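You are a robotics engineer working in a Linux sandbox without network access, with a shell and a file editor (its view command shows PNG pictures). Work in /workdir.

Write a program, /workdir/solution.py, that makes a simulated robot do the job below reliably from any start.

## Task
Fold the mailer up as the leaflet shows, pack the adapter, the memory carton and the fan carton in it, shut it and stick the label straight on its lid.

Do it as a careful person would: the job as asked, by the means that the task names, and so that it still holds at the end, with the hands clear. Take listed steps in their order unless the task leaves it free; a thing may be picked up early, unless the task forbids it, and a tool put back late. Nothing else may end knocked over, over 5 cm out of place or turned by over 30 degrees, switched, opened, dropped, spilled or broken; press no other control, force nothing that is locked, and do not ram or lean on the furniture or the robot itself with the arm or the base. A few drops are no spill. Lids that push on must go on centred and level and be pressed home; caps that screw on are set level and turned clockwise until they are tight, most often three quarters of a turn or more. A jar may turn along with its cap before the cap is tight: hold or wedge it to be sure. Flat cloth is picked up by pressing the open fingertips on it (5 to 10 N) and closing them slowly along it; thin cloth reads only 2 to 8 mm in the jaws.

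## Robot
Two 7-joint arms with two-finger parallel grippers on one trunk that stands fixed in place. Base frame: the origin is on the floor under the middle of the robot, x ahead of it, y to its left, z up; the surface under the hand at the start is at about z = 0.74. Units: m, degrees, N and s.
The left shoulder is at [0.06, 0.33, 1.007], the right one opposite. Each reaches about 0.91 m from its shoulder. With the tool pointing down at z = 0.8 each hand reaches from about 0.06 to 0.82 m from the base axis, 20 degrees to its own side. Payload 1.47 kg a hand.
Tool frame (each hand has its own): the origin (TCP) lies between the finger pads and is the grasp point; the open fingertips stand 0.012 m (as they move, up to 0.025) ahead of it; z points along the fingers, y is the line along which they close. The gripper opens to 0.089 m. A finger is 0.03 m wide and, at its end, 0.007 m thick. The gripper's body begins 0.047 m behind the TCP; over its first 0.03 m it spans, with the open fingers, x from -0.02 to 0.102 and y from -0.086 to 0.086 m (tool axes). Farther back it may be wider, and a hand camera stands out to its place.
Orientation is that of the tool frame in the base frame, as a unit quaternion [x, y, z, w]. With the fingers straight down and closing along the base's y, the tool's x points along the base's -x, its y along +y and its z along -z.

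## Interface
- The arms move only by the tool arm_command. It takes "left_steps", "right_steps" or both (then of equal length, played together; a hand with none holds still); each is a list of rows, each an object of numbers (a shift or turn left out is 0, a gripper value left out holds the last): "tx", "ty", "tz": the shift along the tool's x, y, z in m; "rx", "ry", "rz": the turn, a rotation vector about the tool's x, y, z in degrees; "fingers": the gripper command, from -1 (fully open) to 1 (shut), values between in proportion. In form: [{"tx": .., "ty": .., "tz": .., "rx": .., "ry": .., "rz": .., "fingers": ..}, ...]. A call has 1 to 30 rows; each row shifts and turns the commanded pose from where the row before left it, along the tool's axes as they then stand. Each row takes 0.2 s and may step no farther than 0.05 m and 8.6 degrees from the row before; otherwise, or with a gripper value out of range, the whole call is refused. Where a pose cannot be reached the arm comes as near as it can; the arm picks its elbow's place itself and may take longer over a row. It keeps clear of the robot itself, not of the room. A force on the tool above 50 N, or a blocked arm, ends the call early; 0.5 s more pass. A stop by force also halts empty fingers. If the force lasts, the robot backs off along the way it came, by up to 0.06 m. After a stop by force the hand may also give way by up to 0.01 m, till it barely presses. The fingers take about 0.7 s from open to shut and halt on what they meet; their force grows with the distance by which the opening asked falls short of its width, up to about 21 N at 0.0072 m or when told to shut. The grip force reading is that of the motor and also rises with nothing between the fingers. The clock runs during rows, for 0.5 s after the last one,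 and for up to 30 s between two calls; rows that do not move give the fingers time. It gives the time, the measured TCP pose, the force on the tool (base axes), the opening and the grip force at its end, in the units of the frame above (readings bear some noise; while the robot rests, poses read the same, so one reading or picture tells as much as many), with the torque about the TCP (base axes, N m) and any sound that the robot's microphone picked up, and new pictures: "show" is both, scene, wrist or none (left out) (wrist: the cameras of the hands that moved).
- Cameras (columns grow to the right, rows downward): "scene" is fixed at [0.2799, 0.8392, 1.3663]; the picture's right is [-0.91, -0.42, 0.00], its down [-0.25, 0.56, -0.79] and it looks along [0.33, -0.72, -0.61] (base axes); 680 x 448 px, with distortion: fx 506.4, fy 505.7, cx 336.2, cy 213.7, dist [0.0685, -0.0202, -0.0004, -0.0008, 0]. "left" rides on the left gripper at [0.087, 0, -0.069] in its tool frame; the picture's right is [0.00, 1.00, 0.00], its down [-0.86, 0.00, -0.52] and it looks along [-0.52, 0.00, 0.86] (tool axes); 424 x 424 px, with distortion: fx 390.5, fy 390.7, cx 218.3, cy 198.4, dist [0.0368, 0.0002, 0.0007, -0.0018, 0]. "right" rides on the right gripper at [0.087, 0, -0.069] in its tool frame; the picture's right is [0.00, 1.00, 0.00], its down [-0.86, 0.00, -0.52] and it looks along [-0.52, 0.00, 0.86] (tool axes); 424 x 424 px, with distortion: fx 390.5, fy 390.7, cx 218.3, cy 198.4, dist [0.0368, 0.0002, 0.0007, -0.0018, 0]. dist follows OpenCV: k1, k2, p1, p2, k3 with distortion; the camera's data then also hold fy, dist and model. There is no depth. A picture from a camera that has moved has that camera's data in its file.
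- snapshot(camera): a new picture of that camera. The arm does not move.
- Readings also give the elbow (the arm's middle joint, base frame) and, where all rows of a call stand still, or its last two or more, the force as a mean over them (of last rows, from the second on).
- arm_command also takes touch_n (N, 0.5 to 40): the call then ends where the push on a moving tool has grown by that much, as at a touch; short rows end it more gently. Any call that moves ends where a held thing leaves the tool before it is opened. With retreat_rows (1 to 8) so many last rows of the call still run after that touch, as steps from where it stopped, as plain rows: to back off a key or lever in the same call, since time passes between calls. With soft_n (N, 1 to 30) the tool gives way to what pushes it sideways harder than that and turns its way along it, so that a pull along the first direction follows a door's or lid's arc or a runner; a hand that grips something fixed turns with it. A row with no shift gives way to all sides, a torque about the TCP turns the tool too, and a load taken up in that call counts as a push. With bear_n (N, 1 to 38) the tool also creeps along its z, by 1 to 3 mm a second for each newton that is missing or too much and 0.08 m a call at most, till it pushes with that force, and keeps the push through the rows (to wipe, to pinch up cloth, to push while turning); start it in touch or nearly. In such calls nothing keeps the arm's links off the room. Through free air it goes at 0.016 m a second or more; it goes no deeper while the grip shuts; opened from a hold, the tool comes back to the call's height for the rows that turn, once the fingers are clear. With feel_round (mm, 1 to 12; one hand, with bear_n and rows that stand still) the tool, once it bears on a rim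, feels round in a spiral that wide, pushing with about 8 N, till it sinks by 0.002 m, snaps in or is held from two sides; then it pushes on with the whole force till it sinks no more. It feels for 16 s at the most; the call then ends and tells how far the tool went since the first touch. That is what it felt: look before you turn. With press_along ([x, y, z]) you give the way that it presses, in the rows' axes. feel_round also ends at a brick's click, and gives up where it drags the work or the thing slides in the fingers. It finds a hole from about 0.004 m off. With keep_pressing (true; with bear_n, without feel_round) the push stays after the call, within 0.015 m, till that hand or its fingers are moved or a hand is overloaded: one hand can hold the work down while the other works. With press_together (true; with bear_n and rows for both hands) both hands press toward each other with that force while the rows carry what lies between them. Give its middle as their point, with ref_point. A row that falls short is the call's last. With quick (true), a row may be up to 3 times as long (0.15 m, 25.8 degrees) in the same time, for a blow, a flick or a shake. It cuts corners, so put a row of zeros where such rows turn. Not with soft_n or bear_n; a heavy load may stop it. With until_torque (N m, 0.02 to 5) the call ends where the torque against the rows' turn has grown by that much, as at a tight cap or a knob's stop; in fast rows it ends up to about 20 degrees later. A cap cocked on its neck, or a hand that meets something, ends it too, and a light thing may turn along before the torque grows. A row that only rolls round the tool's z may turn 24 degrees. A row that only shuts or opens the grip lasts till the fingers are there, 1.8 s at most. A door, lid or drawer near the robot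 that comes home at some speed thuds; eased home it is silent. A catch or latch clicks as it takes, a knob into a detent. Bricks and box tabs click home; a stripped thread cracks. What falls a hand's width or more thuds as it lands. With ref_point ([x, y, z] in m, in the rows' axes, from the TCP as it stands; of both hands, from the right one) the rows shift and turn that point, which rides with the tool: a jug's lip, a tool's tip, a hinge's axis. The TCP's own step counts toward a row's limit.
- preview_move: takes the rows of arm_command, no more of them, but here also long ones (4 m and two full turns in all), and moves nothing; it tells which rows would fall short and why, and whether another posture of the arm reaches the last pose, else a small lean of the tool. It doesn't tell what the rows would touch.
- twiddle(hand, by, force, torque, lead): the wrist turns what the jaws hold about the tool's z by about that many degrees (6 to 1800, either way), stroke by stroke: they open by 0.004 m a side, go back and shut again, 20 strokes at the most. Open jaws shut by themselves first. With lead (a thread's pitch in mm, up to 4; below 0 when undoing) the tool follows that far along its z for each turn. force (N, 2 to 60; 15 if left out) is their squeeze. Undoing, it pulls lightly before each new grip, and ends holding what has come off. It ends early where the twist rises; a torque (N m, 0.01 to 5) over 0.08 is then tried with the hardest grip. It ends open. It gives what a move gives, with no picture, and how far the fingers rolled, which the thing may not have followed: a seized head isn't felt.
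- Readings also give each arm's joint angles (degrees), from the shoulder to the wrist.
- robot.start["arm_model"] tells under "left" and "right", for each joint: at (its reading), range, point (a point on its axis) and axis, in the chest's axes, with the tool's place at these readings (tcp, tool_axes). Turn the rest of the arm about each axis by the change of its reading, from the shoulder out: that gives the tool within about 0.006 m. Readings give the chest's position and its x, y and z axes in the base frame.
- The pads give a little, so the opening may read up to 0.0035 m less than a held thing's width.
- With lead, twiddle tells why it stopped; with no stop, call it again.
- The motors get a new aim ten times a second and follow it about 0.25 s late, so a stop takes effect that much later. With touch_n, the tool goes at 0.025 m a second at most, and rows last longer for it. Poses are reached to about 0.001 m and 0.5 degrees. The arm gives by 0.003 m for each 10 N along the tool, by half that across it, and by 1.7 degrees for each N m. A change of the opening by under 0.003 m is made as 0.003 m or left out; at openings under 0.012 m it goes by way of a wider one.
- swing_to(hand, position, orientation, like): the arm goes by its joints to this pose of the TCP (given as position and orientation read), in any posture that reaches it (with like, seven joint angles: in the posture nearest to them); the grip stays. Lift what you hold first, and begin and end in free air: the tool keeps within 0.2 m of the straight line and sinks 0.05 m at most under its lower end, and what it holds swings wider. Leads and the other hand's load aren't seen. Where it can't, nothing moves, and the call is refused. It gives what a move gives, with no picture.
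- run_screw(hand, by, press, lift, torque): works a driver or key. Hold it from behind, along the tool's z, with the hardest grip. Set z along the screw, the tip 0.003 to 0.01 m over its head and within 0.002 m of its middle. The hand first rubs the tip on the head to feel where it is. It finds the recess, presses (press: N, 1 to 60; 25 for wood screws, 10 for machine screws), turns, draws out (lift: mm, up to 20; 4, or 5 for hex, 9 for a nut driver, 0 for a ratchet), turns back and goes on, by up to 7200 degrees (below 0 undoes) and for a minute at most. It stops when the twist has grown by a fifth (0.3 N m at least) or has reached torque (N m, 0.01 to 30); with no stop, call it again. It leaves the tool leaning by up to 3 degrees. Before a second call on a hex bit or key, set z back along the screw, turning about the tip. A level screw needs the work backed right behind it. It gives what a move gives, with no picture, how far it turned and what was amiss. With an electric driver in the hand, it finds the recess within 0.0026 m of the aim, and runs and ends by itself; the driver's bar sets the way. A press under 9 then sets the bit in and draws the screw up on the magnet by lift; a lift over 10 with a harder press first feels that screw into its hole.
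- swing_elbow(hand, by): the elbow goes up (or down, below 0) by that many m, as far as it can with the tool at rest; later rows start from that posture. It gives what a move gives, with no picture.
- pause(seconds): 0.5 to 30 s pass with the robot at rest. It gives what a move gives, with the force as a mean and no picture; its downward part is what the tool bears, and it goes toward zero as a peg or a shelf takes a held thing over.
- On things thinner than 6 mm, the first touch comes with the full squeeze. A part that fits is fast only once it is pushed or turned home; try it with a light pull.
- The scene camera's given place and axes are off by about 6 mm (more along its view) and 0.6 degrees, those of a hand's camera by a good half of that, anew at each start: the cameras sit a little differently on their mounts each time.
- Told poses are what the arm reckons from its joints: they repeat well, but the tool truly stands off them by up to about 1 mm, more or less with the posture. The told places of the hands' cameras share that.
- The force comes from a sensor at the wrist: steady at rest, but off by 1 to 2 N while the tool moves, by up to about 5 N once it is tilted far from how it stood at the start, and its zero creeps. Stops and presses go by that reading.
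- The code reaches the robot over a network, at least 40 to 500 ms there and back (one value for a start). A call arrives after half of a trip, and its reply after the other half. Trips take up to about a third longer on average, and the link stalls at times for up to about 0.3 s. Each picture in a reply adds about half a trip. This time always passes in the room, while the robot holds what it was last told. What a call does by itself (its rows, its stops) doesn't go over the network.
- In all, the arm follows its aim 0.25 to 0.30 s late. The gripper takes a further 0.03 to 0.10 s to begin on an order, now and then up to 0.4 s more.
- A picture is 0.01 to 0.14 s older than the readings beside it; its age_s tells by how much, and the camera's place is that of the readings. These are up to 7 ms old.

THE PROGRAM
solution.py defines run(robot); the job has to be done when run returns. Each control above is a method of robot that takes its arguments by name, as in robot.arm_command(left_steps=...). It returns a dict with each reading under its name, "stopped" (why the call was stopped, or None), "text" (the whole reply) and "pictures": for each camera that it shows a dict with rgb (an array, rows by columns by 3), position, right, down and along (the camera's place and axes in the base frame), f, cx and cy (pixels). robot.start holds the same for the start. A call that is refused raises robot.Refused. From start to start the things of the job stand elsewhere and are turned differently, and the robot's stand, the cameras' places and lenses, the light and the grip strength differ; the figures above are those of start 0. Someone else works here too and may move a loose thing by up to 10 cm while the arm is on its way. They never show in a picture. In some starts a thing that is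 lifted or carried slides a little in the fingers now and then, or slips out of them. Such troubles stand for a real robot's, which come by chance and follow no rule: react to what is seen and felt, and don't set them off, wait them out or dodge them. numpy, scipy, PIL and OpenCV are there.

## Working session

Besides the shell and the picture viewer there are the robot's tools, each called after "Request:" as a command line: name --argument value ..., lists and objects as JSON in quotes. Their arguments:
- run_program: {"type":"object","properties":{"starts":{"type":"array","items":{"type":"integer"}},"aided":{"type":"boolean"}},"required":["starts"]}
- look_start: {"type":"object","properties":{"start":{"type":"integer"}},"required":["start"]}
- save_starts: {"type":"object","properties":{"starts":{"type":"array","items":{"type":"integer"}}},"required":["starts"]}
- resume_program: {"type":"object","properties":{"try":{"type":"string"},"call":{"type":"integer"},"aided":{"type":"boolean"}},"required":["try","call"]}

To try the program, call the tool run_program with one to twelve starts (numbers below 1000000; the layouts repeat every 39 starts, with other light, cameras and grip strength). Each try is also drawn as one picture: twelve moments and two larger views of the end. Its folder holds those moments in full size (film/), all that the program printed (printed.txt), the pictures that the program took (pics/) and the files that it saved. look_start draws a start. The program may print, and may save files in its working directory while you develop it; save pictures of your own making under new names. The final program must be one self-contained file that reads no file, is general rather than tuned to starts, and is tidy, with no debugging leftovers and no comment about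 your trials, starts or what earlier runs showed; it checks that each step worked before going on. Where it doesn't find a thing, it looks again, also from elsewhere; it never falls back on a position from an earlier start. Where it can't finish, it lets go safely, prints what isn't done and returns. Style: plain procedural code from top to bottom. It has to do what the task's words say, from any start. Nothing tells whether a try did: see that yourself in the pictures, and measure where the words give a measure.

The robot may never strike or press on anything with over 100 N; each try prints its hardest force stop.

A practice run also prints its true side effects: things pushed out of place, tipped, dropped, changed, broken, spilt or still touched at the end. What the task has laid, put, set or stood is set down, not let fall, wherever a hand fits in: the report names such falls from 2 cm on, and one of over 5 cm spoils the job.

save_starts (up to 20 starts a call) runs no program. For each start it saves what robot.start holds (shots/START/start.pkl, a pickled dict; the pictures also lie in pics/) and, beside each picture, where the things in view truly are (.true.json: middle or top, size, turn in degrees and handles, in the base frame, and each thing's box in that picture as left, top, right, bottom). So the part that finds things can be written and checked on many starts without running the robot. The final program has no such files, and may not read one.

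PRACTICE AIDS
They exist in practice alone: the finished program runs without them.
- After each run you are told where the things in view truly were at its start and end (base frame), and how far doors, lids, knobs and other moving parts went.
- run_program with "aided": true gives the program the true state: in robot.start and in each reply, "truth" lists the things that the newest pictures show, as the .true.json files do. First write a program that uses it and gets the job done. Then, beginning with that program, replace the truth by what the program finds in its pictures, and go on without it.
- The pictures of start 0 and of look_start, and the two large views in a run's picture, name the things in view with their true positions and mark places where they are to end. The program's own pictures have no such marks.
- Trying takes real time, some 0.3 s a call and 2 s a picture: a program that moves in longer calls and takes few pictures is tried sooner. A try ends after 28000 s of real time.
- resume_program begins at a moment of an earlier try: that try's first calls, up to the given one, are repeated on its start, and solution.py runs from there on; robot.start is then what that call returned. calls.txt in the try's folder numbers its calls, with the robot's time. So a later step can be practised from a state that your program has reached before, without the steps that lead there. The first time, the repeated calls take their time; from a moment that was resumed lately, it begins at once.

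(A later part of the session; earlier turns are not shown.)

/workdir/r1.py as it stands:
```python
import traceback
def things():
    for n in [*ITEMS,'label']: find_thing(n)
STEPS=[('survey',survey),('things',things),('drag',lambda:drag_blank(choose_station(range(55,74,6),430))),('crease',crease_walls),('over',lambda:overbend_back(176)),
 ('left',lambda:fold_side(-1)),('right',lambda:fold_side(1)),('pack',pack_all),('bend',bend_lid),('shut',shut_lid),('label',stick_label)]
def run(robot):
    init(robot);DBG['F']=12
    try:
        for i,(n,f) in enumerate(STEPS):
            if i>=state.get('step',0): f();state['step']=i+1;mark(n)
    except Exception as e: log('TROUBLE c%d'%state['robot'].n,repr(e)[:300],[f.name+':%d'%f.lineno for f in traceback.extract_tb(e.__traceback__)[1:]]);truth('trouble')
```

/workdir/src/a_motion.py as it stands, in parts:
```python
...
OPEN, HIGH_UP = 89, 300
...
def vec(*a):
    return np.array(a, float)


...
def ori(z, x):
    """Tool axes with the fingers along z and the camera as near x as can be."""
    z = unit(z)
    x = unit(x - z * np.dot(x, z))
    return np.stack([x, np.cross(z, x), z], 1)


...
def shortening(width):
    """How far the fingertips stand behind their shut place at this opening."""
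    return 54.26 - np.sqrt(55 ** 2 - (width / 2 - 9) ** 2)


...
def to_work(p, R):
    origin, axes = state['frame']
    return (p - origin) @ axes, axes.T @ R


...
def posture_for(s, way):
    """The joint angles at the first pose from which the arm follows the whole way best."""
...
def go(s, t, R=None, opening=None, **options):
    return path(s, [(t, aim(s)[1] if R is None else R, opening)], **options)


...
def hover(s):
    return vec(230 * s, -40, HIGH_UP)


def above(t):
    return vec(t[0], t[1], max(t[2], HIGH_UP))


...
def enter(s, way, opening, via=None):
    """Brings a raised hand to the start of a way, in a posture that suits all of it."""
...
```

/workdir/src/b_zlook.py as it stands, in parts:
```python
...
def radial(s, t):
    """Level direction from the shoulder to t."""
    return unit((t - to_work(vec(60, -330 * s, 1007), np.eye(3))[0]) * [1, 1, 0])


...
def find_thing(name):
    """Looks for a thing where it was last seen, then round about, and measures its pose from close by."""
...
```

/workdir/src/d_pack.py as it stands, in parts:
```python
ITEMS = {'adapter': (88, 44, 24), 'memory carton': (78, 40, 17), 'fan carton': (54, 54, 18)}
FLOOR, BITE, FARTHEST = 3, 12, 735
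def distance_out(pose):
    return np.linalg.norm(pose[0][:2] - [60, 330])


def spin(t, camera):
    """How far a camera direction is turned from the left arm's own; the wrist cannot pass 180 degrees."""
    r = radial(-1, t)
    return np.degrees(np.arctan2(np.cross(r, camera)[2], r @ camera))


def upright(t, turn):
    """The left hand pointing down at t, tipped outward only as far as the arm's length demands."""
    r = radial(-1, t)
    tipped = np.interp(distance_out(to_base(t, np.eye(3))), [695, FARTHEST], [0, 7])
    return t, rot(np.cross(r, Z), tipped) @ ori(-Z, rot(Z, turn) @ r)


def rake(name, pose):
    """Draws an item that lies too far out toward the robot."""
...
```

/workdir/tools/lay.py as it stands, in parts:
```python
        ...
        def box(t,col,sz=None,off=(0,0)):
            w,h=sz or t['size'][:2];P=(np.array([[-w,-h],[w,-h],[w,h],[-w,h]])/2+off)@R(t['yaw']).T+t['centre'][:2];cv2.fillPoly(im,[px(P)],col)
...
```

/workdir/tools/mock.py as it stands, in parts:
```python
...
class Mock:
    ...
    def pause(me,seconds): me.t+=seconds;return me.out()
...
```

```bash
cd /workdir && ./ed <<'E'
@d_
def bring(name, set_at): ...     pause(0.5)
=>
def bring_way(t, camera, inside):
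    """Poses down to an item at t and from there into the box."""
    level, first, last = ori(-Z, -Y), spin(t, camera), spin(inside, -Y)
    last = np.clip(last + 360 * np.sign(first) * (abs(last) > 165), -140, 140)
    aside, front = vec(min(t[0], -250), t[1], 100), vec(-250, -30, 100)
    across = [upright(t * [1, 1, 0] + 100 * Z, first), upright(aside, (2 * first + last) / 3),
              upright((aside + front) / 2, (first + 2 * last) / 3), upright(front, last),
              (vec(inside[0], -25, 100), level), (vec(inside[0], 0, 88), level)]
    return [upright(t + z * Z, first) for z in (100, 28, 0)], across, [(inside, level)]


def bring(name, set_at):
    """Picks an item up and sets it down in the box."""
    _, wide, high = ITEMS[name]
    pose = find_thing(name)
    if distance_out(pose) > FARTHEST:
        rake(name, pose)
        pose = find_thing(name)
    centre, axes = to_work(*pose)
    t = centre - (BITE + shortening(wide)) * Z
    inside = vec(set_at, 0, max(FLOOR + high - BITE, 22 - 0.55 * max(0, 66 - abs(set_at) - wide / 2)) - shortening(wide))
    down, across, into = min((bring_way(t, sign * axes[:, 0], inside) for sign in (1, -1)), key=lambda way: posture_for(-1, sum(way, []))[0])
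    enter(-1, down + across + into, wide + 18, above(t - max(0, distance_out(pose) - 540) * radial(-1, t)))
    pause(0.5)
@c_
max(0, (465 - distance_out(pose)) / 12) ** 2)
=>
max(0, (435 - distance_out(pose)) / 8) ** 2)
@d_
    go(-1, *upright(hover(-1), -110), step=45)
=>
    go(-1, vec(-120, -60, HIGH_UP), step=45)
E
./mk r1.py; (timeout 560 python3 tools/mock.py 16 3 0 1 2 5 6 > /tmp/m1 2>&1 ) & timeout 560 python3 tools/mock.py 4 12 17 7 8 9 10 11 28 > /tmp/m2; wait; cat /tmp/m1 /tmp/m2 | grep -E "TROUBLE|bring|Error"
```

```text
4 D(347,180,-94) hold_front1:7.2 L(475,245,-100) fold_ear1:7.4 roll_side1:7.6 R(475,245,-100) TROUBLE c282 Trouble('a place is out of reach') ['pack_all:1052', 'pack:1034', 'g:46', 'bring:1003', 'enter:243'] t470 cpu5
```

Request:
run_program --starts '[3,4,13,16,17,29]' --aided true

```text
start 3: the program ran to its end; ended at 709 s after 426 calls; force stops 0; side effects: none; picture: runs/077_start3/film.png
truly, at the start (base frame, m): mailer middle [0.541, -0.109, 0.741], turned -98.0 degrees; adapter middle [0.889, 0.161, 0.758], turned -111.0 degrees; mailer inside top [0.545, -0.11, 0.743], turned -98.0 degrees; memory carton middle [0.818, 0.189, 0.754], turned -111.0 degrees; fan carton middle [0.743, 0.217, 0.755], turned -111.0 degrees; label middle [0.658, -0.451, 0.815], turned -110.0 degrees; mailer right wall top middle [0.517, -0.267, 0.741], turned to 0.0 degrees (shut 90.0, open 0.0); mailer right inner wall middle [0.512, -0.301, 0.741], turned to 0.0 degrees (shut 90.0, open 0.0); mailer right outer wall middle [0.523, -0.233, 0.741], turned to -0.0 degrees (shut 90.0, open 0.0); mailer right back ear middle [0.612, -0.237, 0.741], turned to 0.0 degrees (shut 90.0, open 0.0); mailer right front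 ear middle [0.436, -0.211, 0.741], turned to -0.0 degrees (shut 90.0, open 0.0); mailer right lid wing middle [0.704, -0.24, 0.741], turned to 0.0 degrees (shut 90.0, open 0.0); mailer back wall middle [0.631, -0.123, 0.741], turned to -0.0 degrees (shut 90.0, open 0.0); mailer front wall middle [0.452, -0.096, 0.741], turned to 0.0 degrees (shut 90.0, open 0.0); label feeder middle [0.692, -0.464, 0.777], turned -110.0 degrees; mailer lid middle [0.719, -0.136, 0.741], turned to -0.0 degrees (shut 90.0, open 0.0)
truly, at the end (base frame, m): mailer middle [0.521, -0.054, 0.741], turned -90.0 degrees; adapter middle [0.889, 0.162, 0.758], turned -111.0 degrees; mailer inside top [0.525, -0.054, 0.743], turned -90.0 degrees; memory carton middle [0.521, -0.057, 0.751], turned 180.0 degrees; fan carton middle [0.521, -0.01, 0.752], turned 180.0 degrees; mailer right lid wing middle [0.579, -0.159, 0.863], turned to 0.5 degrees (shut 90.0, open 0.0); mailer tuck flap middle [0.579, -0.054, 0.947], turned to 1.0 degrees (shut 90.0, open 0.0); mailer right wall top middle [0.521, -0.144, 0.805], turned to 89.3 degrees (shut 90.0, open 0.0); grey work tray middle [0.812, 0.191, 0.744], turned -111.0 degrees; mailer lid middle [0.58, -0.054, 0.862], turned to 0.2 degrees (shut 90.0, open 0.0); mailer right outer wall middle [0.521, -0.147, 0.773], turned to 89.6 degrees (shut 90.0, open 0.0); mailer right inner wall middle [0.521, -0.14, 0.774], turned to 90.1 degrees (shut 90.0, open 0.0); mailer left lid wing middle [0.58, 0.051, 0.863], turned to 0.2 degrees (shut 90.0, open 0.0); mailer front wall middle [0.462, -0.054, 0.773], turned to 89.9 degrees (shut 90.0, open 0.0); mailer back wall middle [0.58, -0.054, 0.773], turned to 89.9 degrees (shut 90.0, open 0.0); mailer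 left wall top middle [0.521, 0.036, 0.805], turned to 84.9 degrees (shut 90.0, open 0.0)
truly, parts that move: mailer right wall top turns from 90 (shut) to 0 (open) degrees: 0 at the start, 0 to 99.4 on the way, 89.3 at the end; mailer right inner wall turns from 90 (shut) to 0 (open) degrees: 0 at the start, 0 to 108.9 on the way, 90.1 at the end; mailer right outer wall turns from 90 (shut) to 0 (open) degrees: -0 at the start, -0.2 to 90.4 on the way, 89.6 at the end; mailer right back ear turns from 90 (shut) to 0 (open) degrees: 0 at the start, -72 to 160.2 on the way, 89.5 at the end; mailer right front ear turns from 90 (shut) to 0 (open) degrees: -0 at the start, -1.5 to 156.2 on the way, 89.5 at the end; mailer right lid wing turns from 90 (shut) to 0 (open) degrees: 0 at the start, 0 to 0.6 on the way, 0.5 at the end; mailer back wall turns from 90 (shut) to 0 (open) degrees: -0 at the start, -0 to 160.6 on the way, 89.9 at the end; mailer front wall turns from 90 (shut) to 0 (open) degrees: 0 at the start, 0 to 125.3 on the way, 89.9 at the end

start 4: the program ran to its end; ended at 508 s after 307 calls; force stops 0; side effects: post box front is still touched; post box right side is still touched; post box right inner is still touched; picture: runs/077_start4/film.png
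truly, at the start (base frame, m): mailer middle [0.44, 0.252, 0.741], turned -107.0 degrees; adapter middle [0.477, 0.554, 0.758], turned -69.0 degrees; mailer inside top [0.443, 0.25, 0.743], turned -107.0 degrees; memory carton middle [0.406, 0.528, 0.754], turned -69.0 degrees; fan carton middle [0.33, 0.499, 0.755], turned -69.0 degrees; label middle [0.504, -0.14, 0.815], turned -74.0 degrees; mailer right inner wall middle [0.383, 0.066, 0.741], turned to 0.0 degrees (shut 90.0, open 0.0); mailer right wall top middle [0.393, 0.099, 0.741], turned to 0.0 degrees (shut 90.0, open 0.0); grey work tray middle [0.4, 0.526, 0.744], turned -69.0 degrees; mailer right outer wall middle [0.403, 0.132, 0.741], turned to -0.0 degrees (shut 90.0, open 0.0); mailer right back ear middle [0.491, 0.114, 0.741], turned to 0.0 degrees (shut 90.0, open 0.0); mailer right front ear middle [0.32, 0.167, 0.741], turned to -0.0 degrees (shut 90.0, open 0.0); mailer left front ear middle [0.388, 0.389, 0.741], turned to -0.0 degrees (shut 90.0, open 0.0); mailer left inner wall middle [0.497, 0.437, 0.741], turned to 0.0 degrees (shut 90.0, open 0.0); mailer left wall top middle [0.486, 0.404, 0.741], turned to 0.0 degrees (shut 90.0, open 0.0); mailer left outer wall middle [0.476, 0.371, 0.741], turned to -0.0 degrees (shut 90.0, open 0.0)
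truly, at the end (base frame, m): mailer middle [0.476, 0.247, 0.742], turned -100.0 degrees; mailer inside top [0.48, 0.246, 0.743], turned -100.0 degrees; label middle [0.504, -0.14, 0.815], turned -74.0 degrees; mailer right wall top middle [0.461, 0.157, 0.804], turned to 97.4 degrees (shut 90.0, open 0.0); mailer right outer wall middle [0.46, 0.155, 0.773], turned to 89.1 degrees (shut 90.0, open 0.0); mailer right inner wall middle [0.463, 0.171, 0.775], turned to 63.8 degrees (shut 90.0, open 0.0); mailer front wall middle [0.418, 0.257, 0.773], turned to 89.9 degrees (shut 90.0, open 0.0); mailer left wall top middle [0.491, 0.336, 0.805], turned to 87.4 degrees (shut 90.0, open 0.0); mailer left inner wall middle [0.49, 0.332, 0.774], turned to 91.9 degrees (shut 90.0, open 0.0); mailer left outer wall middle [0.492, 0.339, 0.774], turned to 89.6 degrees (shut 90.0, open 0.0); mailer left back ear middle [0.524, 0.33, 0.772], turned to 89.5 degrees (shut 90.0, open 0.0); mailer right lid wing middle [0.517, 0.133, 0.863], turned to 0.3 degrees (shut 90.0, open 0.0); mailer back wall middle [0.534, 0.237, 0.773], turned to 89.7 degrees (shut 90.0, open 0.0); mailer lid middle [0.535, 0.237, 0.862], turned to 0.3 degrees (shut 90.0, open 0.0); mailer left lid wing middle [0.552, 0.341, 0.863], turned to 0.4 degrees (shut 90.0, open 0.0); mailer tuck flap middle [0.534, 0.237, 0.947], turned to 0.9 degrees (shut 90.0, open 0.0)
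truly, parts that move: mailer right inner wall turns from 90 (shut) to 0 (open) degrees: 0 at the start, 0 to 66.4 on the way, 63.8 at the end; mailer right wall top turns from 90 (shut) to 0 (open) degrees: 0 at the start, -0.1 to 99.1 on the way, 97.4 at the end; mailer right outer wall turns from 90 (shut) to 0 (open) degrees: -0 at the start, -0 to 90.4 on the way, 89.1 at the end; mailer right back ear turns from 90 (shut) to 0 (open) degrees: 0 at the start, -76.1 to 158.7 on the way, 89.5 at the end; mailer right front ear turns from 90 (shut) to 0 (open) degrees: -0 at the start, -1.5 to 155.6 on the way, 89.5 at the end; mailer left front ear turns from 90 (shut) to 0 (open) degrees: -0 at the start, -1.5 to 155.9 on the way, 89.5 at the end; mailer left inner wall turns from 90 (shut) to 0 (open) degrees: 0 at the start, 0 to 108.9 on the way, 91.9 at the end; mailer left wall top turns from 90 (shut) to 0 (open) degrees: 0 at the start, 0 to 99.6 on the way, 87.4 at the end

start 13: the program ran to its end; ended at 335 s after 213 calls; force stops 0; side effects: none; picture: runs/077_start13/film.png
truly, at the start (base frame, m): mailer middle [0.484, 0.035, 0.741], turned -42.0 degrees; adapter middle [0.383, 0.374, 0.758], turned 113.0 degrees; mailer inside top [0.487, 0.038, 0.743], turned -42.0 degrees; memory carton middle [0.453, 0.404, 0.754], turned 113.0 degrees; fan carton middle [0.528, 0.435, 0.755], turned 113.0 degrees; label middle [0.647, -0.245, 0.815], turned -58.0 degrees; mailer front wall middle [0.424, -0.032, 0.741], turned to 0.0 degrees (shut 90.0, open 0.0); mailer right front ear middle [0.511, -0.109, 0.741], turned to -0.0 degrees (shut 90.0, open 0.0); mailer right outer wall middle [0.577, -0.049, 0.741], turned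 to -0.0 degrees (shut 90.0, open 0.0); mailer left front ear middle [0.338, 0.047, 0.741], turned to -0.0 degrees (shut 90.0, open 0.0); mailer back wall middle [0.545, 0.102, 0.741], turned to -0.0 degrees (shut 90.0, open 0.0); mailer left outer wall middle [0.391, 0.119, 0.741], turned to -0.0 degrees (shut 90.0, open 0.0); mailer right wall top middle [0.603, -0.072, 0.741], turned to 0.0 degrees (shut 90.0, open 0.0); mailer right back ear middle [0.63, 0.023, 0.741], turned to 0.0 degrees (shut 90.0, open 0.0); mailer left wall top middle [0.366, 0.142, 0.741], turned to 0.0 degrees (shut 90.0, open 0.0); mailer left back ear middle [0.458, 0.179, 0.741], turned to 0.0 degrees (shut 90.0, open 0.0)
truly, at the end (base frame, m): mailer middle [0.394, 0.042, 0.742], turned -68.0 degrees; adapter middle [0.383, 0.374, 0.758], turned 113.0 degrees; mailer inside top [0.398, 0.044, 0.743], turned -68.0 degrees; memory carton middle [0.453, 0.404, 0.754], turned 113.0 degrees; fan carton middle [0.528, 0.435, 0.755], turned 113.0 degrees; label middle [0.647, -0.245, 0.815], turned -58.0 degrees; mailer left inner wall middle [0.323, 0.223, 0.742], turned to -0.0 degrees (shut 90.0, open 0.0); mailer right front ear middle [0.354, -0.099, 0.742], turned to 0.0 degrees (shut 90.0, open 0.0); mailer left wall top middle [0.335, 0.191, 0.742], turned to -0.0 degrees (shut 90.0, open 0.0); mailer right inner wall middle [0.465, -0.138, 0.742], turned to -0.0 degrees (shut 90.0, open 0.0); mailer right wall top middle [0.453, -0.107, 0.742], turned to -0.0 degrees (shut 90.0, open 0.0); mailer left outer wall middle [0.348, 0.158, 0.742], turned to 0.0 degrees (shut 90.0, open 0.0); mailer left back ear middle [0.434, 0.183, 0.742], turned to 0.0 degrees (shut 90.0, open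 0.0); mailer right outer wall middle [0.44, -0.074, 0.742], turned to 0.0 degrees (shut 90.0, open 0.0); grey work tray middle [0.459, 0.406, 0.744], turned 113.0 degrees; mailer left front ear middle [0.268, 0.117, 0.742], turned to 0.0 degrees (shut 90.0, open 0.0)
truly, parts that move: mailer front wall turns from 90 (shut) to 0 (open) degrees: 0 at the start, 0 to 0 on the way, 0 at the end; mailer right front ear turns from 90 (shut) to 0 (open) degrees: -0 at the start, -0 to -0 on the way, 0 at the end; mailer right outer wall turns from 90 (shut) to 0 (open) degrees: -0 at the start, -0 to -0 on the way, 0 at the end; mailer left front ear turns from 90 (shut) to 0 (open) degrees: -0 at the start, -0 to -0 on the way, 0 at the end; mailer back wall turns from 90 (shut) to 0 (open) degrees: -0 at the start, -0 to -0 on the way, -0 at the end; mailer left outer wall turns from 90 (shut) to 0 (open) degrees: -0 at the start, -0 to -0 on the way, 0 at the end; mailer right wall top turns from 90 (shut) to 0 (open) degrees: 0 at the start, 0 to 0 on the way, -0 at the end; mailer right back ear turns from 90 (shut) to 0 (open) degrees: 0 at the start, 0 to 0 on the way, 0 at the end

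start 16: the program ran to its end; ended at 795 s after 472 calls; force stops 0; side effects: none; picture: runs/077_start16/film.png
truly, at the start (base frame, m): mailer middle [0.572, -0.24, 0.741], turned -107.0 degrees; adapter middle [0.826, 0.079, 0.758], turned -102.0 degrees; mailer inside top [0.575, -0.241, 0.743], turned -107.0 degrees; memory carton middle [0.752, 0.095, 0.754], turned -102.0 degrees; fan carton middle [0.673, 0.113, 0.755], turned -102.0 degrees; label middle [0.601, -0.535, 0.815], turned -81.0 degrees; mailer right front ear middle [0.452, -0.324, 0.741], turned to -0.0 degrees (shut 90.0, open 0.0); mailer front wall middle [0.485, -0.213, 0.741], turned to 0.0 degrees (shut 90.0, open 0.0); mailer right outer wall middle [0.534, -0.359, 0.741], turned to -0.0 degrees (shut 90.0, open 0.0); mailer right wall top middle [0.524, -0.392, 0.741], turned to 0.0 degrees (shut 90.0, open 0.0); mailer right inner wall middle [0.514, -0.425, 0.741], turned to 0.0 degrees (shut 90.0, open 0.0); mailer right back ear middle [0.622, -0.377, 0.741], turned to 0.0 degrees (shut 90.0, open 0.0); mailer left front ear middle [0.521, -0.102, 0.741], turned to -0.0 degrees (shut 90.0, open 0.0); mailer back wall middle [0.658, -0.267, 0.741], turned to -0.0 degrees (shut 90.0, open 0.0); mailer left outer wall middle [0.609, -0.12, 0.741], turned to -0.0 degrees (shut 90.0, open 0.0); mailer left wall top middle [0.619, -0.087, 0.741], turned to 0.0 degrees (shut 90.0, open 0.0)
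truly, at the end (base frame, m): mailer middle [0.562, -0.127, 0.741], turned -92.0 degrees; adapter middle [0.791, 0.092, 0.758], turned -141.0 degrees; mailer inside top [0.566, -0.128, 0.743], turned -92.0 degrees; memory carton middle [0.563, -0.132, 0.751], turned 179.0 degrees; fan carton middle [0.565, -0.085, 0.752], turned 179.0 degrees; label middle [0.601, -0.535, 0.815], turned -81.0 degrees; mailer left lid wing middle [0.625, -0.024, 0.863], turned to 0.2 degrees (shut 90.0, open 0.0); mailer tuck flap middle [0.622, -0.129, 0.947], turned to 0.9 degrees (shut 90.0, open 0.0); mailer right lid wing middle [0.618, -0.235, 0.863], turned to 0.5 degrees (shut 90.0, open 0.0); mailer lid middle [0.622, -0.129, 0.862], turned to -0.3 degrees (shut 90.0, open 0.0); mailer right wall top middle [0.559, -0.218, 0.804], turned to 91.6 degrees (shut 90.0, open 0.0); grey work tray middle [0.746, 0.098, 0.744], turned -102.0 degrees; mailer left wall top middle [0.565, -0.037, 0.805], turned to 90.3 degrees (shut 90.0, open 0.0); mailer left back ear middle [0.598, -0.038, 0.772], turned to 89.5 degrees (shut 90.0, open 0.0); mailer right outer wall middle [0.559, -0.221, 0.773], turned to 89.6 degrees (shut 90.0, open 0.0); mailer left outer wall middle [0.565, -0.034, 0.773], turned to 89.6 degrees (shut 90.0, open 0.0)
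truly, parts that move: mailer right front ear turns from 90 (shut) to 0 (open) degrees: -0 at the start, -1.5 to 154.8 on the way, 89.5 at the end; mailer front wall turns from 90 (shut) to 0 (open) degrees: 0 at the start, 0 to 124.8 on the way, 89.8 at the end; mailer right outer wall turns from 90 (shut) to 0 (open) degrees: -0 at the start, -0.1 to 90.4 on the way, 89.6 at the end; mailer right wall top turns from 90 (shut) to 0 (open) degrees: 0 at the start, 0 to 99.4 on the way, 91.6 at the end; mailer right inner wall turns from 90 (shut) to 0 (open) degrees: 0 at the start, 0 to 110.3 on the way, 87.7 at the end; mailer right back ear turns from 90 (shut) to 0 (open) degrees: 0 at the start, -72.7 to 158.8 on the way, 89.5 at the end; mailer left front ear turns from 90 (shut) to 0 (open) degrees: -0 at the start, -1.5 to 157 on the way, 89.5 at the end; mailer back wall turns from 90 (shut) to 0 (open) degrees: -0 at the start, -0 to 160.7 on the way, 89.7 at the end

start 17: the program ran to its end; ended at 943 s after 531 calls; force stops 0; side effects: post label is still touched; picture: runs/077_start17/film.png
truly, at the start (base frame, m): mailer middle [0.497, 0.292, 0.741], turned -82.0 degrees; adapter middle [0.611, 0.668, 0.758], turned -67.0 degrees; mailer inside top [0.501, 0.292, 0.743], turned -82.0 degrees; memory carton middle [0.541, 0.639, 0.754], turned -67.0 degrees; fan carton middle [0.466, 0.607, 0.755], turned -67.0 degrees; label middle [0.735, -0.006, 0.815], turned -54.0 degrees; mailer right inner wall middle [0.524, 0.099, 0.741], turned to 0.0 degrees (shut 90.0, open 0.0); mailer right wall top middle [0.519, 0.133, 0.741], turned to 0.0 degrees (shut 90.0, open 0.0); mailer right front ear middle [0.425, 0.164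, 0.741], turned to -0.0 degrees (shut 90.0, open 0.0); mailer right outer wall middle [0.514, 0.168, 0.741], turned to -0.0 degrees (shut 90.0, open 0.0); mailer right back ear middle [0.601, 0.189, 0.741], turned to 0.0 degrees (shut 90.0, open 0.0); mailer left inner wall middle [0.47, 0.484, 0.741], turned to 0.0 degrees (shut 90.0, open 0.0); mailer front wall middle [0.408, 0.279, 0.741], turned to 0.0 degrees (shut 90.0, open 0.0); mailer left wall top middle [0.475, 0.45, 0.741], turned to 0.0 degrees (shut 90.0, open 0.0); mailer left front ear middle [0.393, 0.394, 0.741], turned to -0.0 degrees (shut 90.0, open 0.0); mailer left outer wall middle [0.48, 0.416, 0.741], turned to -0.0 degrees (shut 90.0, open 0.0)
truly, at the end (base frame, m): label middle [0.729, -0.01, 0.922], turned -48.0 degrees; label feeder middle [0.765, 0.016, 0.777], turned -54.0 degrees; yellow plug middle [0.82, -0.244, 0.746], turned 30.0 degrees; red plug middle [0.78, -0.269, 0.745], turned 30.0 degrees; green plug middle [0.86, -0.22, 0.744], turned 30.0 degrees; black plug middle [0.902, -0.199, 0.745], turned 30.0 degrees; blue plug middle [0.74, -0.293, 0.744], turned 30.0 degrees; mailer left wall top middle [0.489, 0.366, 0.805], turned to 85.2 degrees (shut 90.0, open 0.0); mailer left lid wing middle [0.491, 0.358, 0.779], turned to 91.4 degrees (shut 90.0, open 0.0); mailer left outer wall middle [0.488, 0.369, 0.773], turned to 89.6 degrees (shut 90.0, open 0.0); mailer left inner wall middle [0.49, 0.362, 0.774], turned to 94.1 degrees (shut 90.0, open 0.0); mailer right wall top middle [0.518, 0.188, 0.805], turned to 83.2 degrees (shut 90.0, open 0.0); mailer lid middle [0.504, 0.277, 0.802], turned to 91.1 degrees (shut 90.0, open 0.0); mailer right outer wall middle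 [0.518, 0.185, 0.773], turned to 89.6 degrees (shut 90.0, open 0.0); mailer right inner wall middle [0.517, 0.192, 0.774], turned to 96.1 degrees (shut 90.0, open 0.0); mailer front wall middle [0.445, 0.268, 0.773], turned to 89.2 degrees (shut 90.0, open 0.0)
truly, parts that move: mailer right inner wall turns from 90 (shut) to 0 (open) degrees: 0 at the start, 0 to 109.5 on the way, 96.1 at the end; mailer right wall top turns from 90 (shut) to 0 (open) degrees: 0 at the start, -0.2 to 99.6 on the way, 83.2 at the end; mailer right front ear turns from 90 (shut) to 0 (open) degrees: -0 at the start, -1.4 to 155.7 on the way, 90 at the end; mailer right outer wall turns from 90 (shut) to 0 (open) degrees: -0 at the start, -0.3 to 90.4 on the way, 89.6 at the end; mailer right back ear turns from 90 (shut) to 0 (open) degrees: 0 at the start, -75 to 157.7 on the way, 90.1 at the end; mailer left inner wall turns from 90 (shut) to 0 (open) degrees: 0 at the start, 0 to 108.7 on the way, 94.1 at the end; mailer front wall turns from 90 (shut) to 0 (open) degrees: 0 at the start, 0 to 124.9 on the way, 89.2 at the end; mailer left wall top turns from 90 (shut) to 0 (open) degrees: 0 at the start, 0 to 99.4 on the way, 85.2 at the end

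start 29: the program ran to its end; ended at 221 s after 147 calls; force stops 1, the hardest at 96 N; side effects: post box right inner is still touched; post box left inner is still touched; picture: runs/077_start29/film.png
truly, at the start (base frame, m): mailer middle [0.579, -0.112, 0.741], turned -96.0 degrees; adapter middle [0.733, 0.226, 0.758], turned -108.0 degrees; mailer inside top [0.583, -0.112, 0.743], turned -96.0 degrees; memory carton middle [0.661, 0.25, 0.754], turned -108.0 degrees; fan carton middle [0.584, 0.275, 0.755], turned -108.0 degrees; label middle [0.667, -0.339, 0.815], turned -88.0 degrees; mailer front wall middle [0.489, -0.102, 0.741], turned to 0.0 degrees (shut 90.0, open 0.0); mailer right front ear middle [0.478, -0.218, 0.741], turned to -0.0 degrees (shut 90.0, open 0.0); mailer left inner wall middle [0.598, 0.081, 0.741], turned to 0.0 degrees (shut 90.0, open 0.0); mailer left front ear middle [0.502, 0.013, 0.741], turned to -0.0 degrees (shut 90.0, open 0.0); mailer right outer wall middle [0.566, -0.236, 0.741], turned to -0.0 degrees (shut 90.0, open 0.0); mailer left wall top middle [0.595, 0.047, 0.741], turned to 0.0 degrees (shut 90.0, open 0.0); grey work tray middle [0.655, 0.252, 0.744], turned -108.0 degrees; mailer right wall top middle [0.562, -0.271, 0.741], turned to 0.0 degrees (shut 90.0, open 0.0); mailer left outer wall middle [0.591, 0.013, 0.741], turned to -0.0 degrees (shut 90.0, open 0.0); mailer right inner wall middle [0.559, -0.305, 0.741], turned to 0.0 degrees (shut 90.0, open 0.0)
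truly, at the end (base frame, m): mailer middle [0.323, 0.026, 0.741], turned -140.0 degrees; adapter middle [0.733, 0.226, 0.758], turned -108.0 degrees; mailer inside top [0.326, 0.023, 0.742], turned -140.0 degrees; memory carton middle [0.661, 0.25, 0.754], turned -108.0 degrees; fan carton middle [0.584, 0.275, 0.755], turned -108.0 degrees; label middle [0.667, -0.339, 0.815], turned -88.0 degrees; mailer left inner wall middle [0.473, 0.15, 0.741], turned to 0.1 degrees (shut 90.0, open 0.0); mailer left wall top middle [0.446, 0.128, 0.742], turned to 0.0 degrees (shut 90.0, open 0.0); mailer left outer wall middle [0.42, 0.106, 0.742], turned to -0.7 degrees (shut 90.0, open 0.0); mailer left front ear middle [0.366, 0.156, 0.769], turned to 0.1 degrees (shut 90.0, open 0.0); mailer left back ear middle [0.466, 0.036, 0.759], turned to -0.0 degrees (shut 90.0, open 0.0); grey work tray middle [0.655, 0.252, 0.744], turned -108.0 degrees; mailer left lid wing middle [0.505, -0.029, 0.81], turned to 0.1 degrees (shut 90.0, open 0.0); mailer front wall middle [0.276, 0.082, 0.768], turned to 62.0 degrees (shut 90.0, open 0.0); mailer back wall middle [0.378, -0.04, 0.759], turned to 35.1 degrees (shut 90.0, open 0.0); mailer tuck flap middle [0.469, -0.151, 0.857], turned to 0.2 degrees (shut 90.0, open 0.0)
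truly, parts that move: mailer front wall turns from 90 (shut) to 0 (open) degrees: 0 at the start, 0 to 124.5 on the way, 62 at the end; mailer right front ear turns from 90 (shut) to 0 (open) degrees: -0 at the start, -2.6 to -0 on the way, -0.8 at the end; mailer left inner wall turns from 90 (shut) to 0 (open) degrees: 0 at the start, 0 to 0.1 on the way, 0.1 at the end; mailer left front ear turns from 90 (shut) to 0 (open) degrees: -0 at the start, -0 to 0.1 on the way, 0.1 at the end; mailer right outer wall turns from 90 (shut) to 0 (open) degrees: -0 at the start, -1.2 to 0.4 on the way, 0.1 at the end; mailer left wall top turns from 90 (shut) to 0 (open) degrees: 0 at the start, 0 to 0 on the way, 0 at the end; mailer right wall top turns from 90 (shut) to 0 (open) degrees: 0 at the start, 0 to 0 on the way, 0 at the end; mailer left outer wall turns from 90 (shut) to 0 (open) degrees: -0 at the start, -0.7 to 0.8 on the way, -0.7 at the end
```

```bash
cd /workdir; ./lg 90 | grep -vE "^== (survey|things|drag|crease)|swept|slid|^crease"
```

```text
--- 077_start13
c44 box [484 36] -42.2 sh0.95 edge 323 14 7.0
c57 adapter 0.46 [-270 256 23] 155 err [73.4 33 -7.1] -0.6
c61 adapter 0.45 [15 459 30] 66 err [420.9 -8.2 0] 1.0
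c72 adapter 0.83 [-302 184 30] 155 err [0.9 1 0.1] -0.1
c126 box [415 31] -61.3 sh0.98 
c147 box [401 37] -66.4 sh0.93 
c168 box [396 41] -68.2 sh0.97 
c189 box [394 43] -68.6 sh0.97 
c210 box [393 43] -68.6 sh0.97 
 # 1 trouble [1 0 2] 1 0
--- 077_start16
enter -1 cost 6.3 [24 55 33 33 6 84 -83]
enter -1 cost 6.4 [71 54 -33 33 -4 84 83]
c44 box [572 -240] -107.3 sh0.96 edge 476 -11 11.7
c57 adapter 0.75 [-380 148 31] 5 err [-0.1 0.2 0.6] -0.1
c112 box [524 -156] -99.3 sh0.98 
c133 box [517 -148] -96.7 sh0.98 
c154 box [512 -150] -94.5 sh0.98 
c175 box [509 -153] -93.0 sh0.99 
c202 box [511 -151] -92.9 sh0.96 BW=40/ FW=64/ 
 # 1 top BW=161 FW=56 LBE=-73 RBE=-73 [2 2 1] 0 0
c246 box [513 -152] -92.5 sh0.96 BW=97/ FW=55/ LBE=-37/-38 RBE=-37/-38 
== over c246
 # 1 held BW=92 FW=90 [-1 0 2] 0 0
enter -1 cost 8.0 [24 -8 -7 119 36 60 97]
 # 1 ears BW=85 FW=90 LBE=90 LFE=90 [-1 0 2] 0 0
 # 1 nudged BW=89 FW=90 LFE=90 [-1 0 2] 0 0
 c293 l [-87 -19 72] F [1 2 2] w0.0 click, click
c307 box [569 -140] -83.0 sh0.99 L=-1/0 LOW=90/90 
== left c307
 # 1 held BW=89 FW=90 [0 0 2] 0 0
 # 1 ears BW=90 FW=90 RFE=88 [0 -1 2] 0 0
 c347 r [87 -19 72] F [-1 -1 0] w0.0 click, click
c361 box [562 -129] -91.9 sh0.99 L=0/0 ROW=91/90 
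== right c361
pre 1.00 [-0.9 -0.1 0]
grip 53.6 9.2
set [-23.3 -0.1 11.4] [-23 0 10.9] 53.6 9.3
c396 box [563 -126] -92.0 sh0.99 
c401 fan carton 1.00 [-42 1 21] 90 err [0 1 0] 0.4
pre 0.94 [-1 -0.9 0]
grip 40.3 10.4
set [27.5 0.8 11.6] [27.1 0 11.2] 40.3 10.6
 c425 l [69 3 17] e [2 3 8] F [-1 0 8] w0.0 
c436 box [564 -128] -91.8 sh0.99 
c441 memory carton 1.00 [4 0 20] 91 err [0.6 0.6 0] -0.1
c452 adapter 0.75 [-215 256 30] -10 err [0 0.2 0.3] -0.1
enter -1 cost 8.1 [59 20 -43 104 35 16 -24]
c469 adapter 0.72 [-227 220 30] -49 err [-0.6 0.5 0.5] 0.1
TROUBLE c469 Trouble('a place is out of reach') ['pack_all:1052', 'pack:1034', 'bring:1003', 'enter:243']
 # 2 trouble LBE=90 [0 -2 1] 0 0
--- 077_start17
c44 box [497 291] -81.9 sh0.96 edge 437 30 13.6
c57 adapter 0.83 [-356 166 29] 15 err [0.1 -0.6 -0.6] -0.4
c111 box [433 241] -78.2 sh0.97 
c138 box [434 239] -78.3 sh0.96 BW=38/ FW=64/ 
 # 1 top BW=162 FW=55 L=-2 LBE=-75 RBE=-75 [-1 3 1] -1 0
c182 box [438 240] -78.7 sh0.94 BW=98/ FW=54/ LBE=-38/ RBE=-40/-40 
== over c182
enter 1 cost 6.5 [37 -4 -9 112 -147 -34 -104]
 # 1 held BW=93 FW=89 [-2 1 2] 0 1
 # 1 ears BW=87 FW=90 LBE=91 LFE=90 [-2 0 2] 0 0
 # 1 nudged BW=89 FW=90 LFE=90 [-2 0 2] 0 0
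 c229 l [-88 -20 72] F [-1 -1 2] w0.0 click, click
c243 box [481 266] -81.4 sh0.97 L=0/0 LOW=92/90 
== left c243
 # 1 held BW=89 FW=90 LBE=90 LIW=94 [-1 0 2] 0 0
 c256 r [133 129 29] e [-3 0 8] F [-3 0 3] w0.0 
 # 1 ears BW=90 FW=90 LBE=90 LIW=94 RFE=89 [-1 0 2] 0 0
 c283 r [87 -20 72] F [0 -1 1] w0.0 click, click
c297 box [497 277] -81.0 sh0.96 L=0/0 RIW=90/98 ROW=91/90 RWT=90/82 
== right c297
c308 adapter 0.85 [-368 173 30] 14 err [-0.5 -0.8 0.2] -0.3
pre 0.87 [0.8 0.4 0]
grip 44.1 16.4
set [-27.8 0 20.7] [-28 0 14.2] 44.1 16.5
c332 box [497 277] -81.1 sh0.96 RIW=90/98 RWT=90/82 
c337 adapter 1.00 [-49 1 27] -90 err [0.1 0 0] -0.3
pre 0.90 [-0.1 -1.1 0]
grip 39.6 8.9
set [15.5 -0.7 7.1] [14.9 0 7.6] 39.6 8.4
c373 box [497 277] -81.1 sh0.96 RIW=90/96 RWT=90/83 
c378 memory carton 1.00 [-7 0 20] 90 err [0.1 0.3 0] -0.2
pre 1.00 [-0.3 -0.2 0]
grip 53.7 9.6
set [40.5 -1.1 20.1] [40.4 0 19.7] 53.7 9.0
c411 box [498 275] -81.0 sh0.97 RIW=90/96 RWT=90/83 
c416 fan carton 1.00 [41 -1 21] 90 err [-0.3 -0.1 0] 0.2
== pack c416
c453 box [498 276] -81.0 sh1.00 L=1/0 LLW=92/95 RIW=90/96 RWT=90/83 TF=72/74 
c479 box [498 276] -81.2 sh1.00 L=-1/-1 RIW=90/96 RLW=101/95 RWT=90/83 TF=73/74 
== bend c479
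shut -1 -1
enter -1 cost 6.4 [-64 -19 33 117 10 80 -115]
 # 1 tipped BW=91 FW=90 L=49 LFE=90 LIW=94 TF=114 [-1 2 1] 0 0
c508 box [503 276] -80.7 sh1.00 L=91/91 RIW=90/96 RLW=101/95 RWT=90/83 
== shut c508
pinch 1 [1, 0, 1] 4.6
peeled [-0.5 0 -1.1] 0.3
TROUBLE c528 Refused('it found no way there; nothing moved') ['stick_label:1210', 'enter:246', 'f:324', 'call:68', '_answer:54']
 # 2 trouble 
--- 077_start29
c44 box [579 -112] -95.9 sh0.95 edge 416 -1 13.5
c57 adapter 0.83 [-351 119 32] -12 err [0.3 -1.1 2.2] 0.2
c112 box [474 -26] -95.1 sh0.98 
enter -1 cost 6.9 [-14 -44 21 150 46 45 -120]
c139 box [474 -24] -95.2 sh0.96 BW=39/ FW=63/ 
 STOP c144 stopped in row 6 (left hand): the force on the tool passed its limit at 96 N (the readings are from after the stop); the commanded pose is now the measured one
TROUBLE c144 Trouble('the card gave way under the fingers') ['<lambda>:1233', 'overbend_back:780', 'pin:267']
 # 1 trouble BW=35 FW=62 [-36 -155 1] -45 1
--- 077_start3
c44 box [541 -109] -98.6 sh0.96 edge 428 -6 8.0
c57 adapter 0.75 [-320 302 31] -12 err [-0.9 1.7 0.9] 0.0
c112 box [477 -77] -92.1 sh0.98 
enter -1 cost 7.2 [64 -50 -36 150 -44 40 -42]
c139 box [476 -74] -92.2 sh0.93 BW=32/ FW=64/ 
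 # 1 top BW=161 FW=57 LBE=-72 RBE=-72 [1 0 1] 0 0
c183 box [477 -75] -92.4 sh0.94 BW=97/ FW=56/ LBE=-35/-36 RBE=-35/-36 
== over c183
 # 1 held BW=93 FW=90 [0 1 2] 0 0
enter -1 cost 7.4 [-32 -12 30 119 42 78 76]
 # 1 ears BW=84 FW=90 LBE=88 LFE=90 [1 1 2] 0 0
 # 1 nudged BW=89 FW=90 LFE=90 [1 1 2] 0 0
 c230 l [-87 -20 72] F [-1 -1 2] w0.0 click, click
c244 box [522 -55] -90.5 sh0.95 L=0/0 LOW=91/90 LWT=90/85 
== left c244
 # 1 held BW=89 FW=90 LBE=90 [1 -1 2] 0 0
 # 1 ears BW=90 FW=90 LBE=90 RFE=89 [1 -1 2] 0 0
 c284 r [87 -19 72] F [0 -2 2] w0.0 click, click
c298 box [522 -55] -90.0 sh0.97 L=1/0 LWT=90/85 ROW=92/90 
== right c298
pre 1.00 [0.4 -0.6 0]
grip 53.6 9.4
set [-22.9 0 10.8] [-23 0 10.9] 53.6 9.4
c333 box [522 -53] -90.2 sh0.97 LWT=90/85 
c338 fan carton 1.00 [-43 0 21] 90 err [0.7 1.3 0] 0.1
enter -1 cost 7.9 [8 15 1 106 2 12 -3]
pre 0.92 [-1 1 0]
grip 39.6 8.6
set [25.9 -0.2 10.6] [26.2 0 10.7] 39.6 9.1
c390 box [522 -54] -90.3 sh0.97 LWT=90/85 
c395 memory carton 1.00 [3 0 20] 90 err [0.9 0.6 0] -0.4
c406 adapter 0.75 [-218 365 31] -21 err [-0.8 0.7 0.7] 0.1
enter -1 cost 8.8 [-31 21 44 103 -34 16 22]
c423 adapter 0.75 [-218 365 31] -21 err [-1.3 0.8 0.9] -0.0
TROUBLE c423 Trouble('a place is out of reach') ['pack_all:1052', 'pack:1034', 'bring:1003', 'enter:243']
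 # 2 trouble BW=90 FW=90 RIW=90 [0 -1 1] 0 0
--- 077_start4
c44 box [439 252] -107.1 sh0.97 edge 302 11 12.0
c72 fan carton 0.52 [-311 239 24] -13 err [429 -19.3 0] 39.0
c83 fan carton 0.26 [-291 279 36] -156 err [460.9 -50.9 12.3] -14.3
c105 label 0.72 [355 177 77] 33 err [0 0.4 0.7] 0.3
c127 box [346 188] -92.7 sh0.93 
c154 box [346 187] -92.6 sh0.94 BW=40/ FW=63/ 
 c176 l [-28 28 21] e [0 8 16] F [-1 3 45] w0.0 
 c178 l [-29 26 17] e [0 6 16] F [-3 -2 44] w0.0 
 # 1 top BW=162 FW=54 L=-2 LBE=-76 RBE=-76 [0 1 1] 0 0
c198 box [348 187] -92.7 sh0.96 BW=98/ FW=52/ LBE=-38/-40 RBE=-39/-40 
== over c198
 # 1 held BW=93 FW=90 [-1 0 2] 0 0
 # 1 ears BW=87 FW=90 LBE=90 LFE=89 [-1 0 3] 0 1
 # 1 nudged BW=89 FW=90 LFE=89 [0 0 3] 0 1
 c245 l [-88 -19 72] F [-1 -1 2] w0.0 click, click
c259 box [475 245] -99.6 sh0.99 L=-1/0 LOW=90/90 
== left c259
 # 1 held BW=89 FW=90 LBE=90 LFE=90 LIW=92 [0 0 2] 0 0
enter 1 cost 7.4 [38 7 -10 98 -146 -56 -65]
 c272 r [141 131 37] e [5 2 16] F [4 4 23] w0.0 
 # 1 ears BW=90 FW=90 LBE=90 LIW=92 RBE=91 RFE=89 [0 0 2] 0 0
enter 1 cost 7.6 [51 -28 -3 149 51 12 19]
 c293 r [68 -18 39] e [-5 2 8] F [7 0 4] w45.1 
 c294 r [81 -19 28] e [-9 2 8] F [4 1 9] w22.7 
 c295 r [81 -19 28] e [-9 2 8] F [5 1 9] w22.7 
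 c296 r [82 -18 28] e [-7 2 8] F [4 0 0] w23.7 
 c297 r [82 -18 28] e [-7 2 8] F [5 0 0] w23.0 
 c298 r [82 -18 28] e [-7 2 8] F [4 0 0] w23.0 
 c299 r [82 -18 27] e [-7 2 8] F [5 0 0] w22.7 
 c300 r [83 -18 28] e [-7 2 8] F [4 0 0] w23.0 
 c301 r [82 -18 28] e [-7 2 8] F [5 0 0] w22.7 
 c302 r [83 -18 28] e [-7 2 8] F [4 1 1] w23.0 
 c303 r [83 -18 28] e [-7 2 8] F [5 1 1] w22.7 
 c304 r [83 -18 27] e [-7 2 8] F [4 0 0] w23.0 
TROUBLE c304 Trouble('the tabs do not go into their slots') ['<lambda>:1234', 'fold_side:930', 'roll_side:910']
 # 2 trouble BW=90 FW=90 LBE=90 LIW=92 RBE=90 RFE=90 RIW=64 ROW=89 RWT=97 [-2 1 2] 0 0
```

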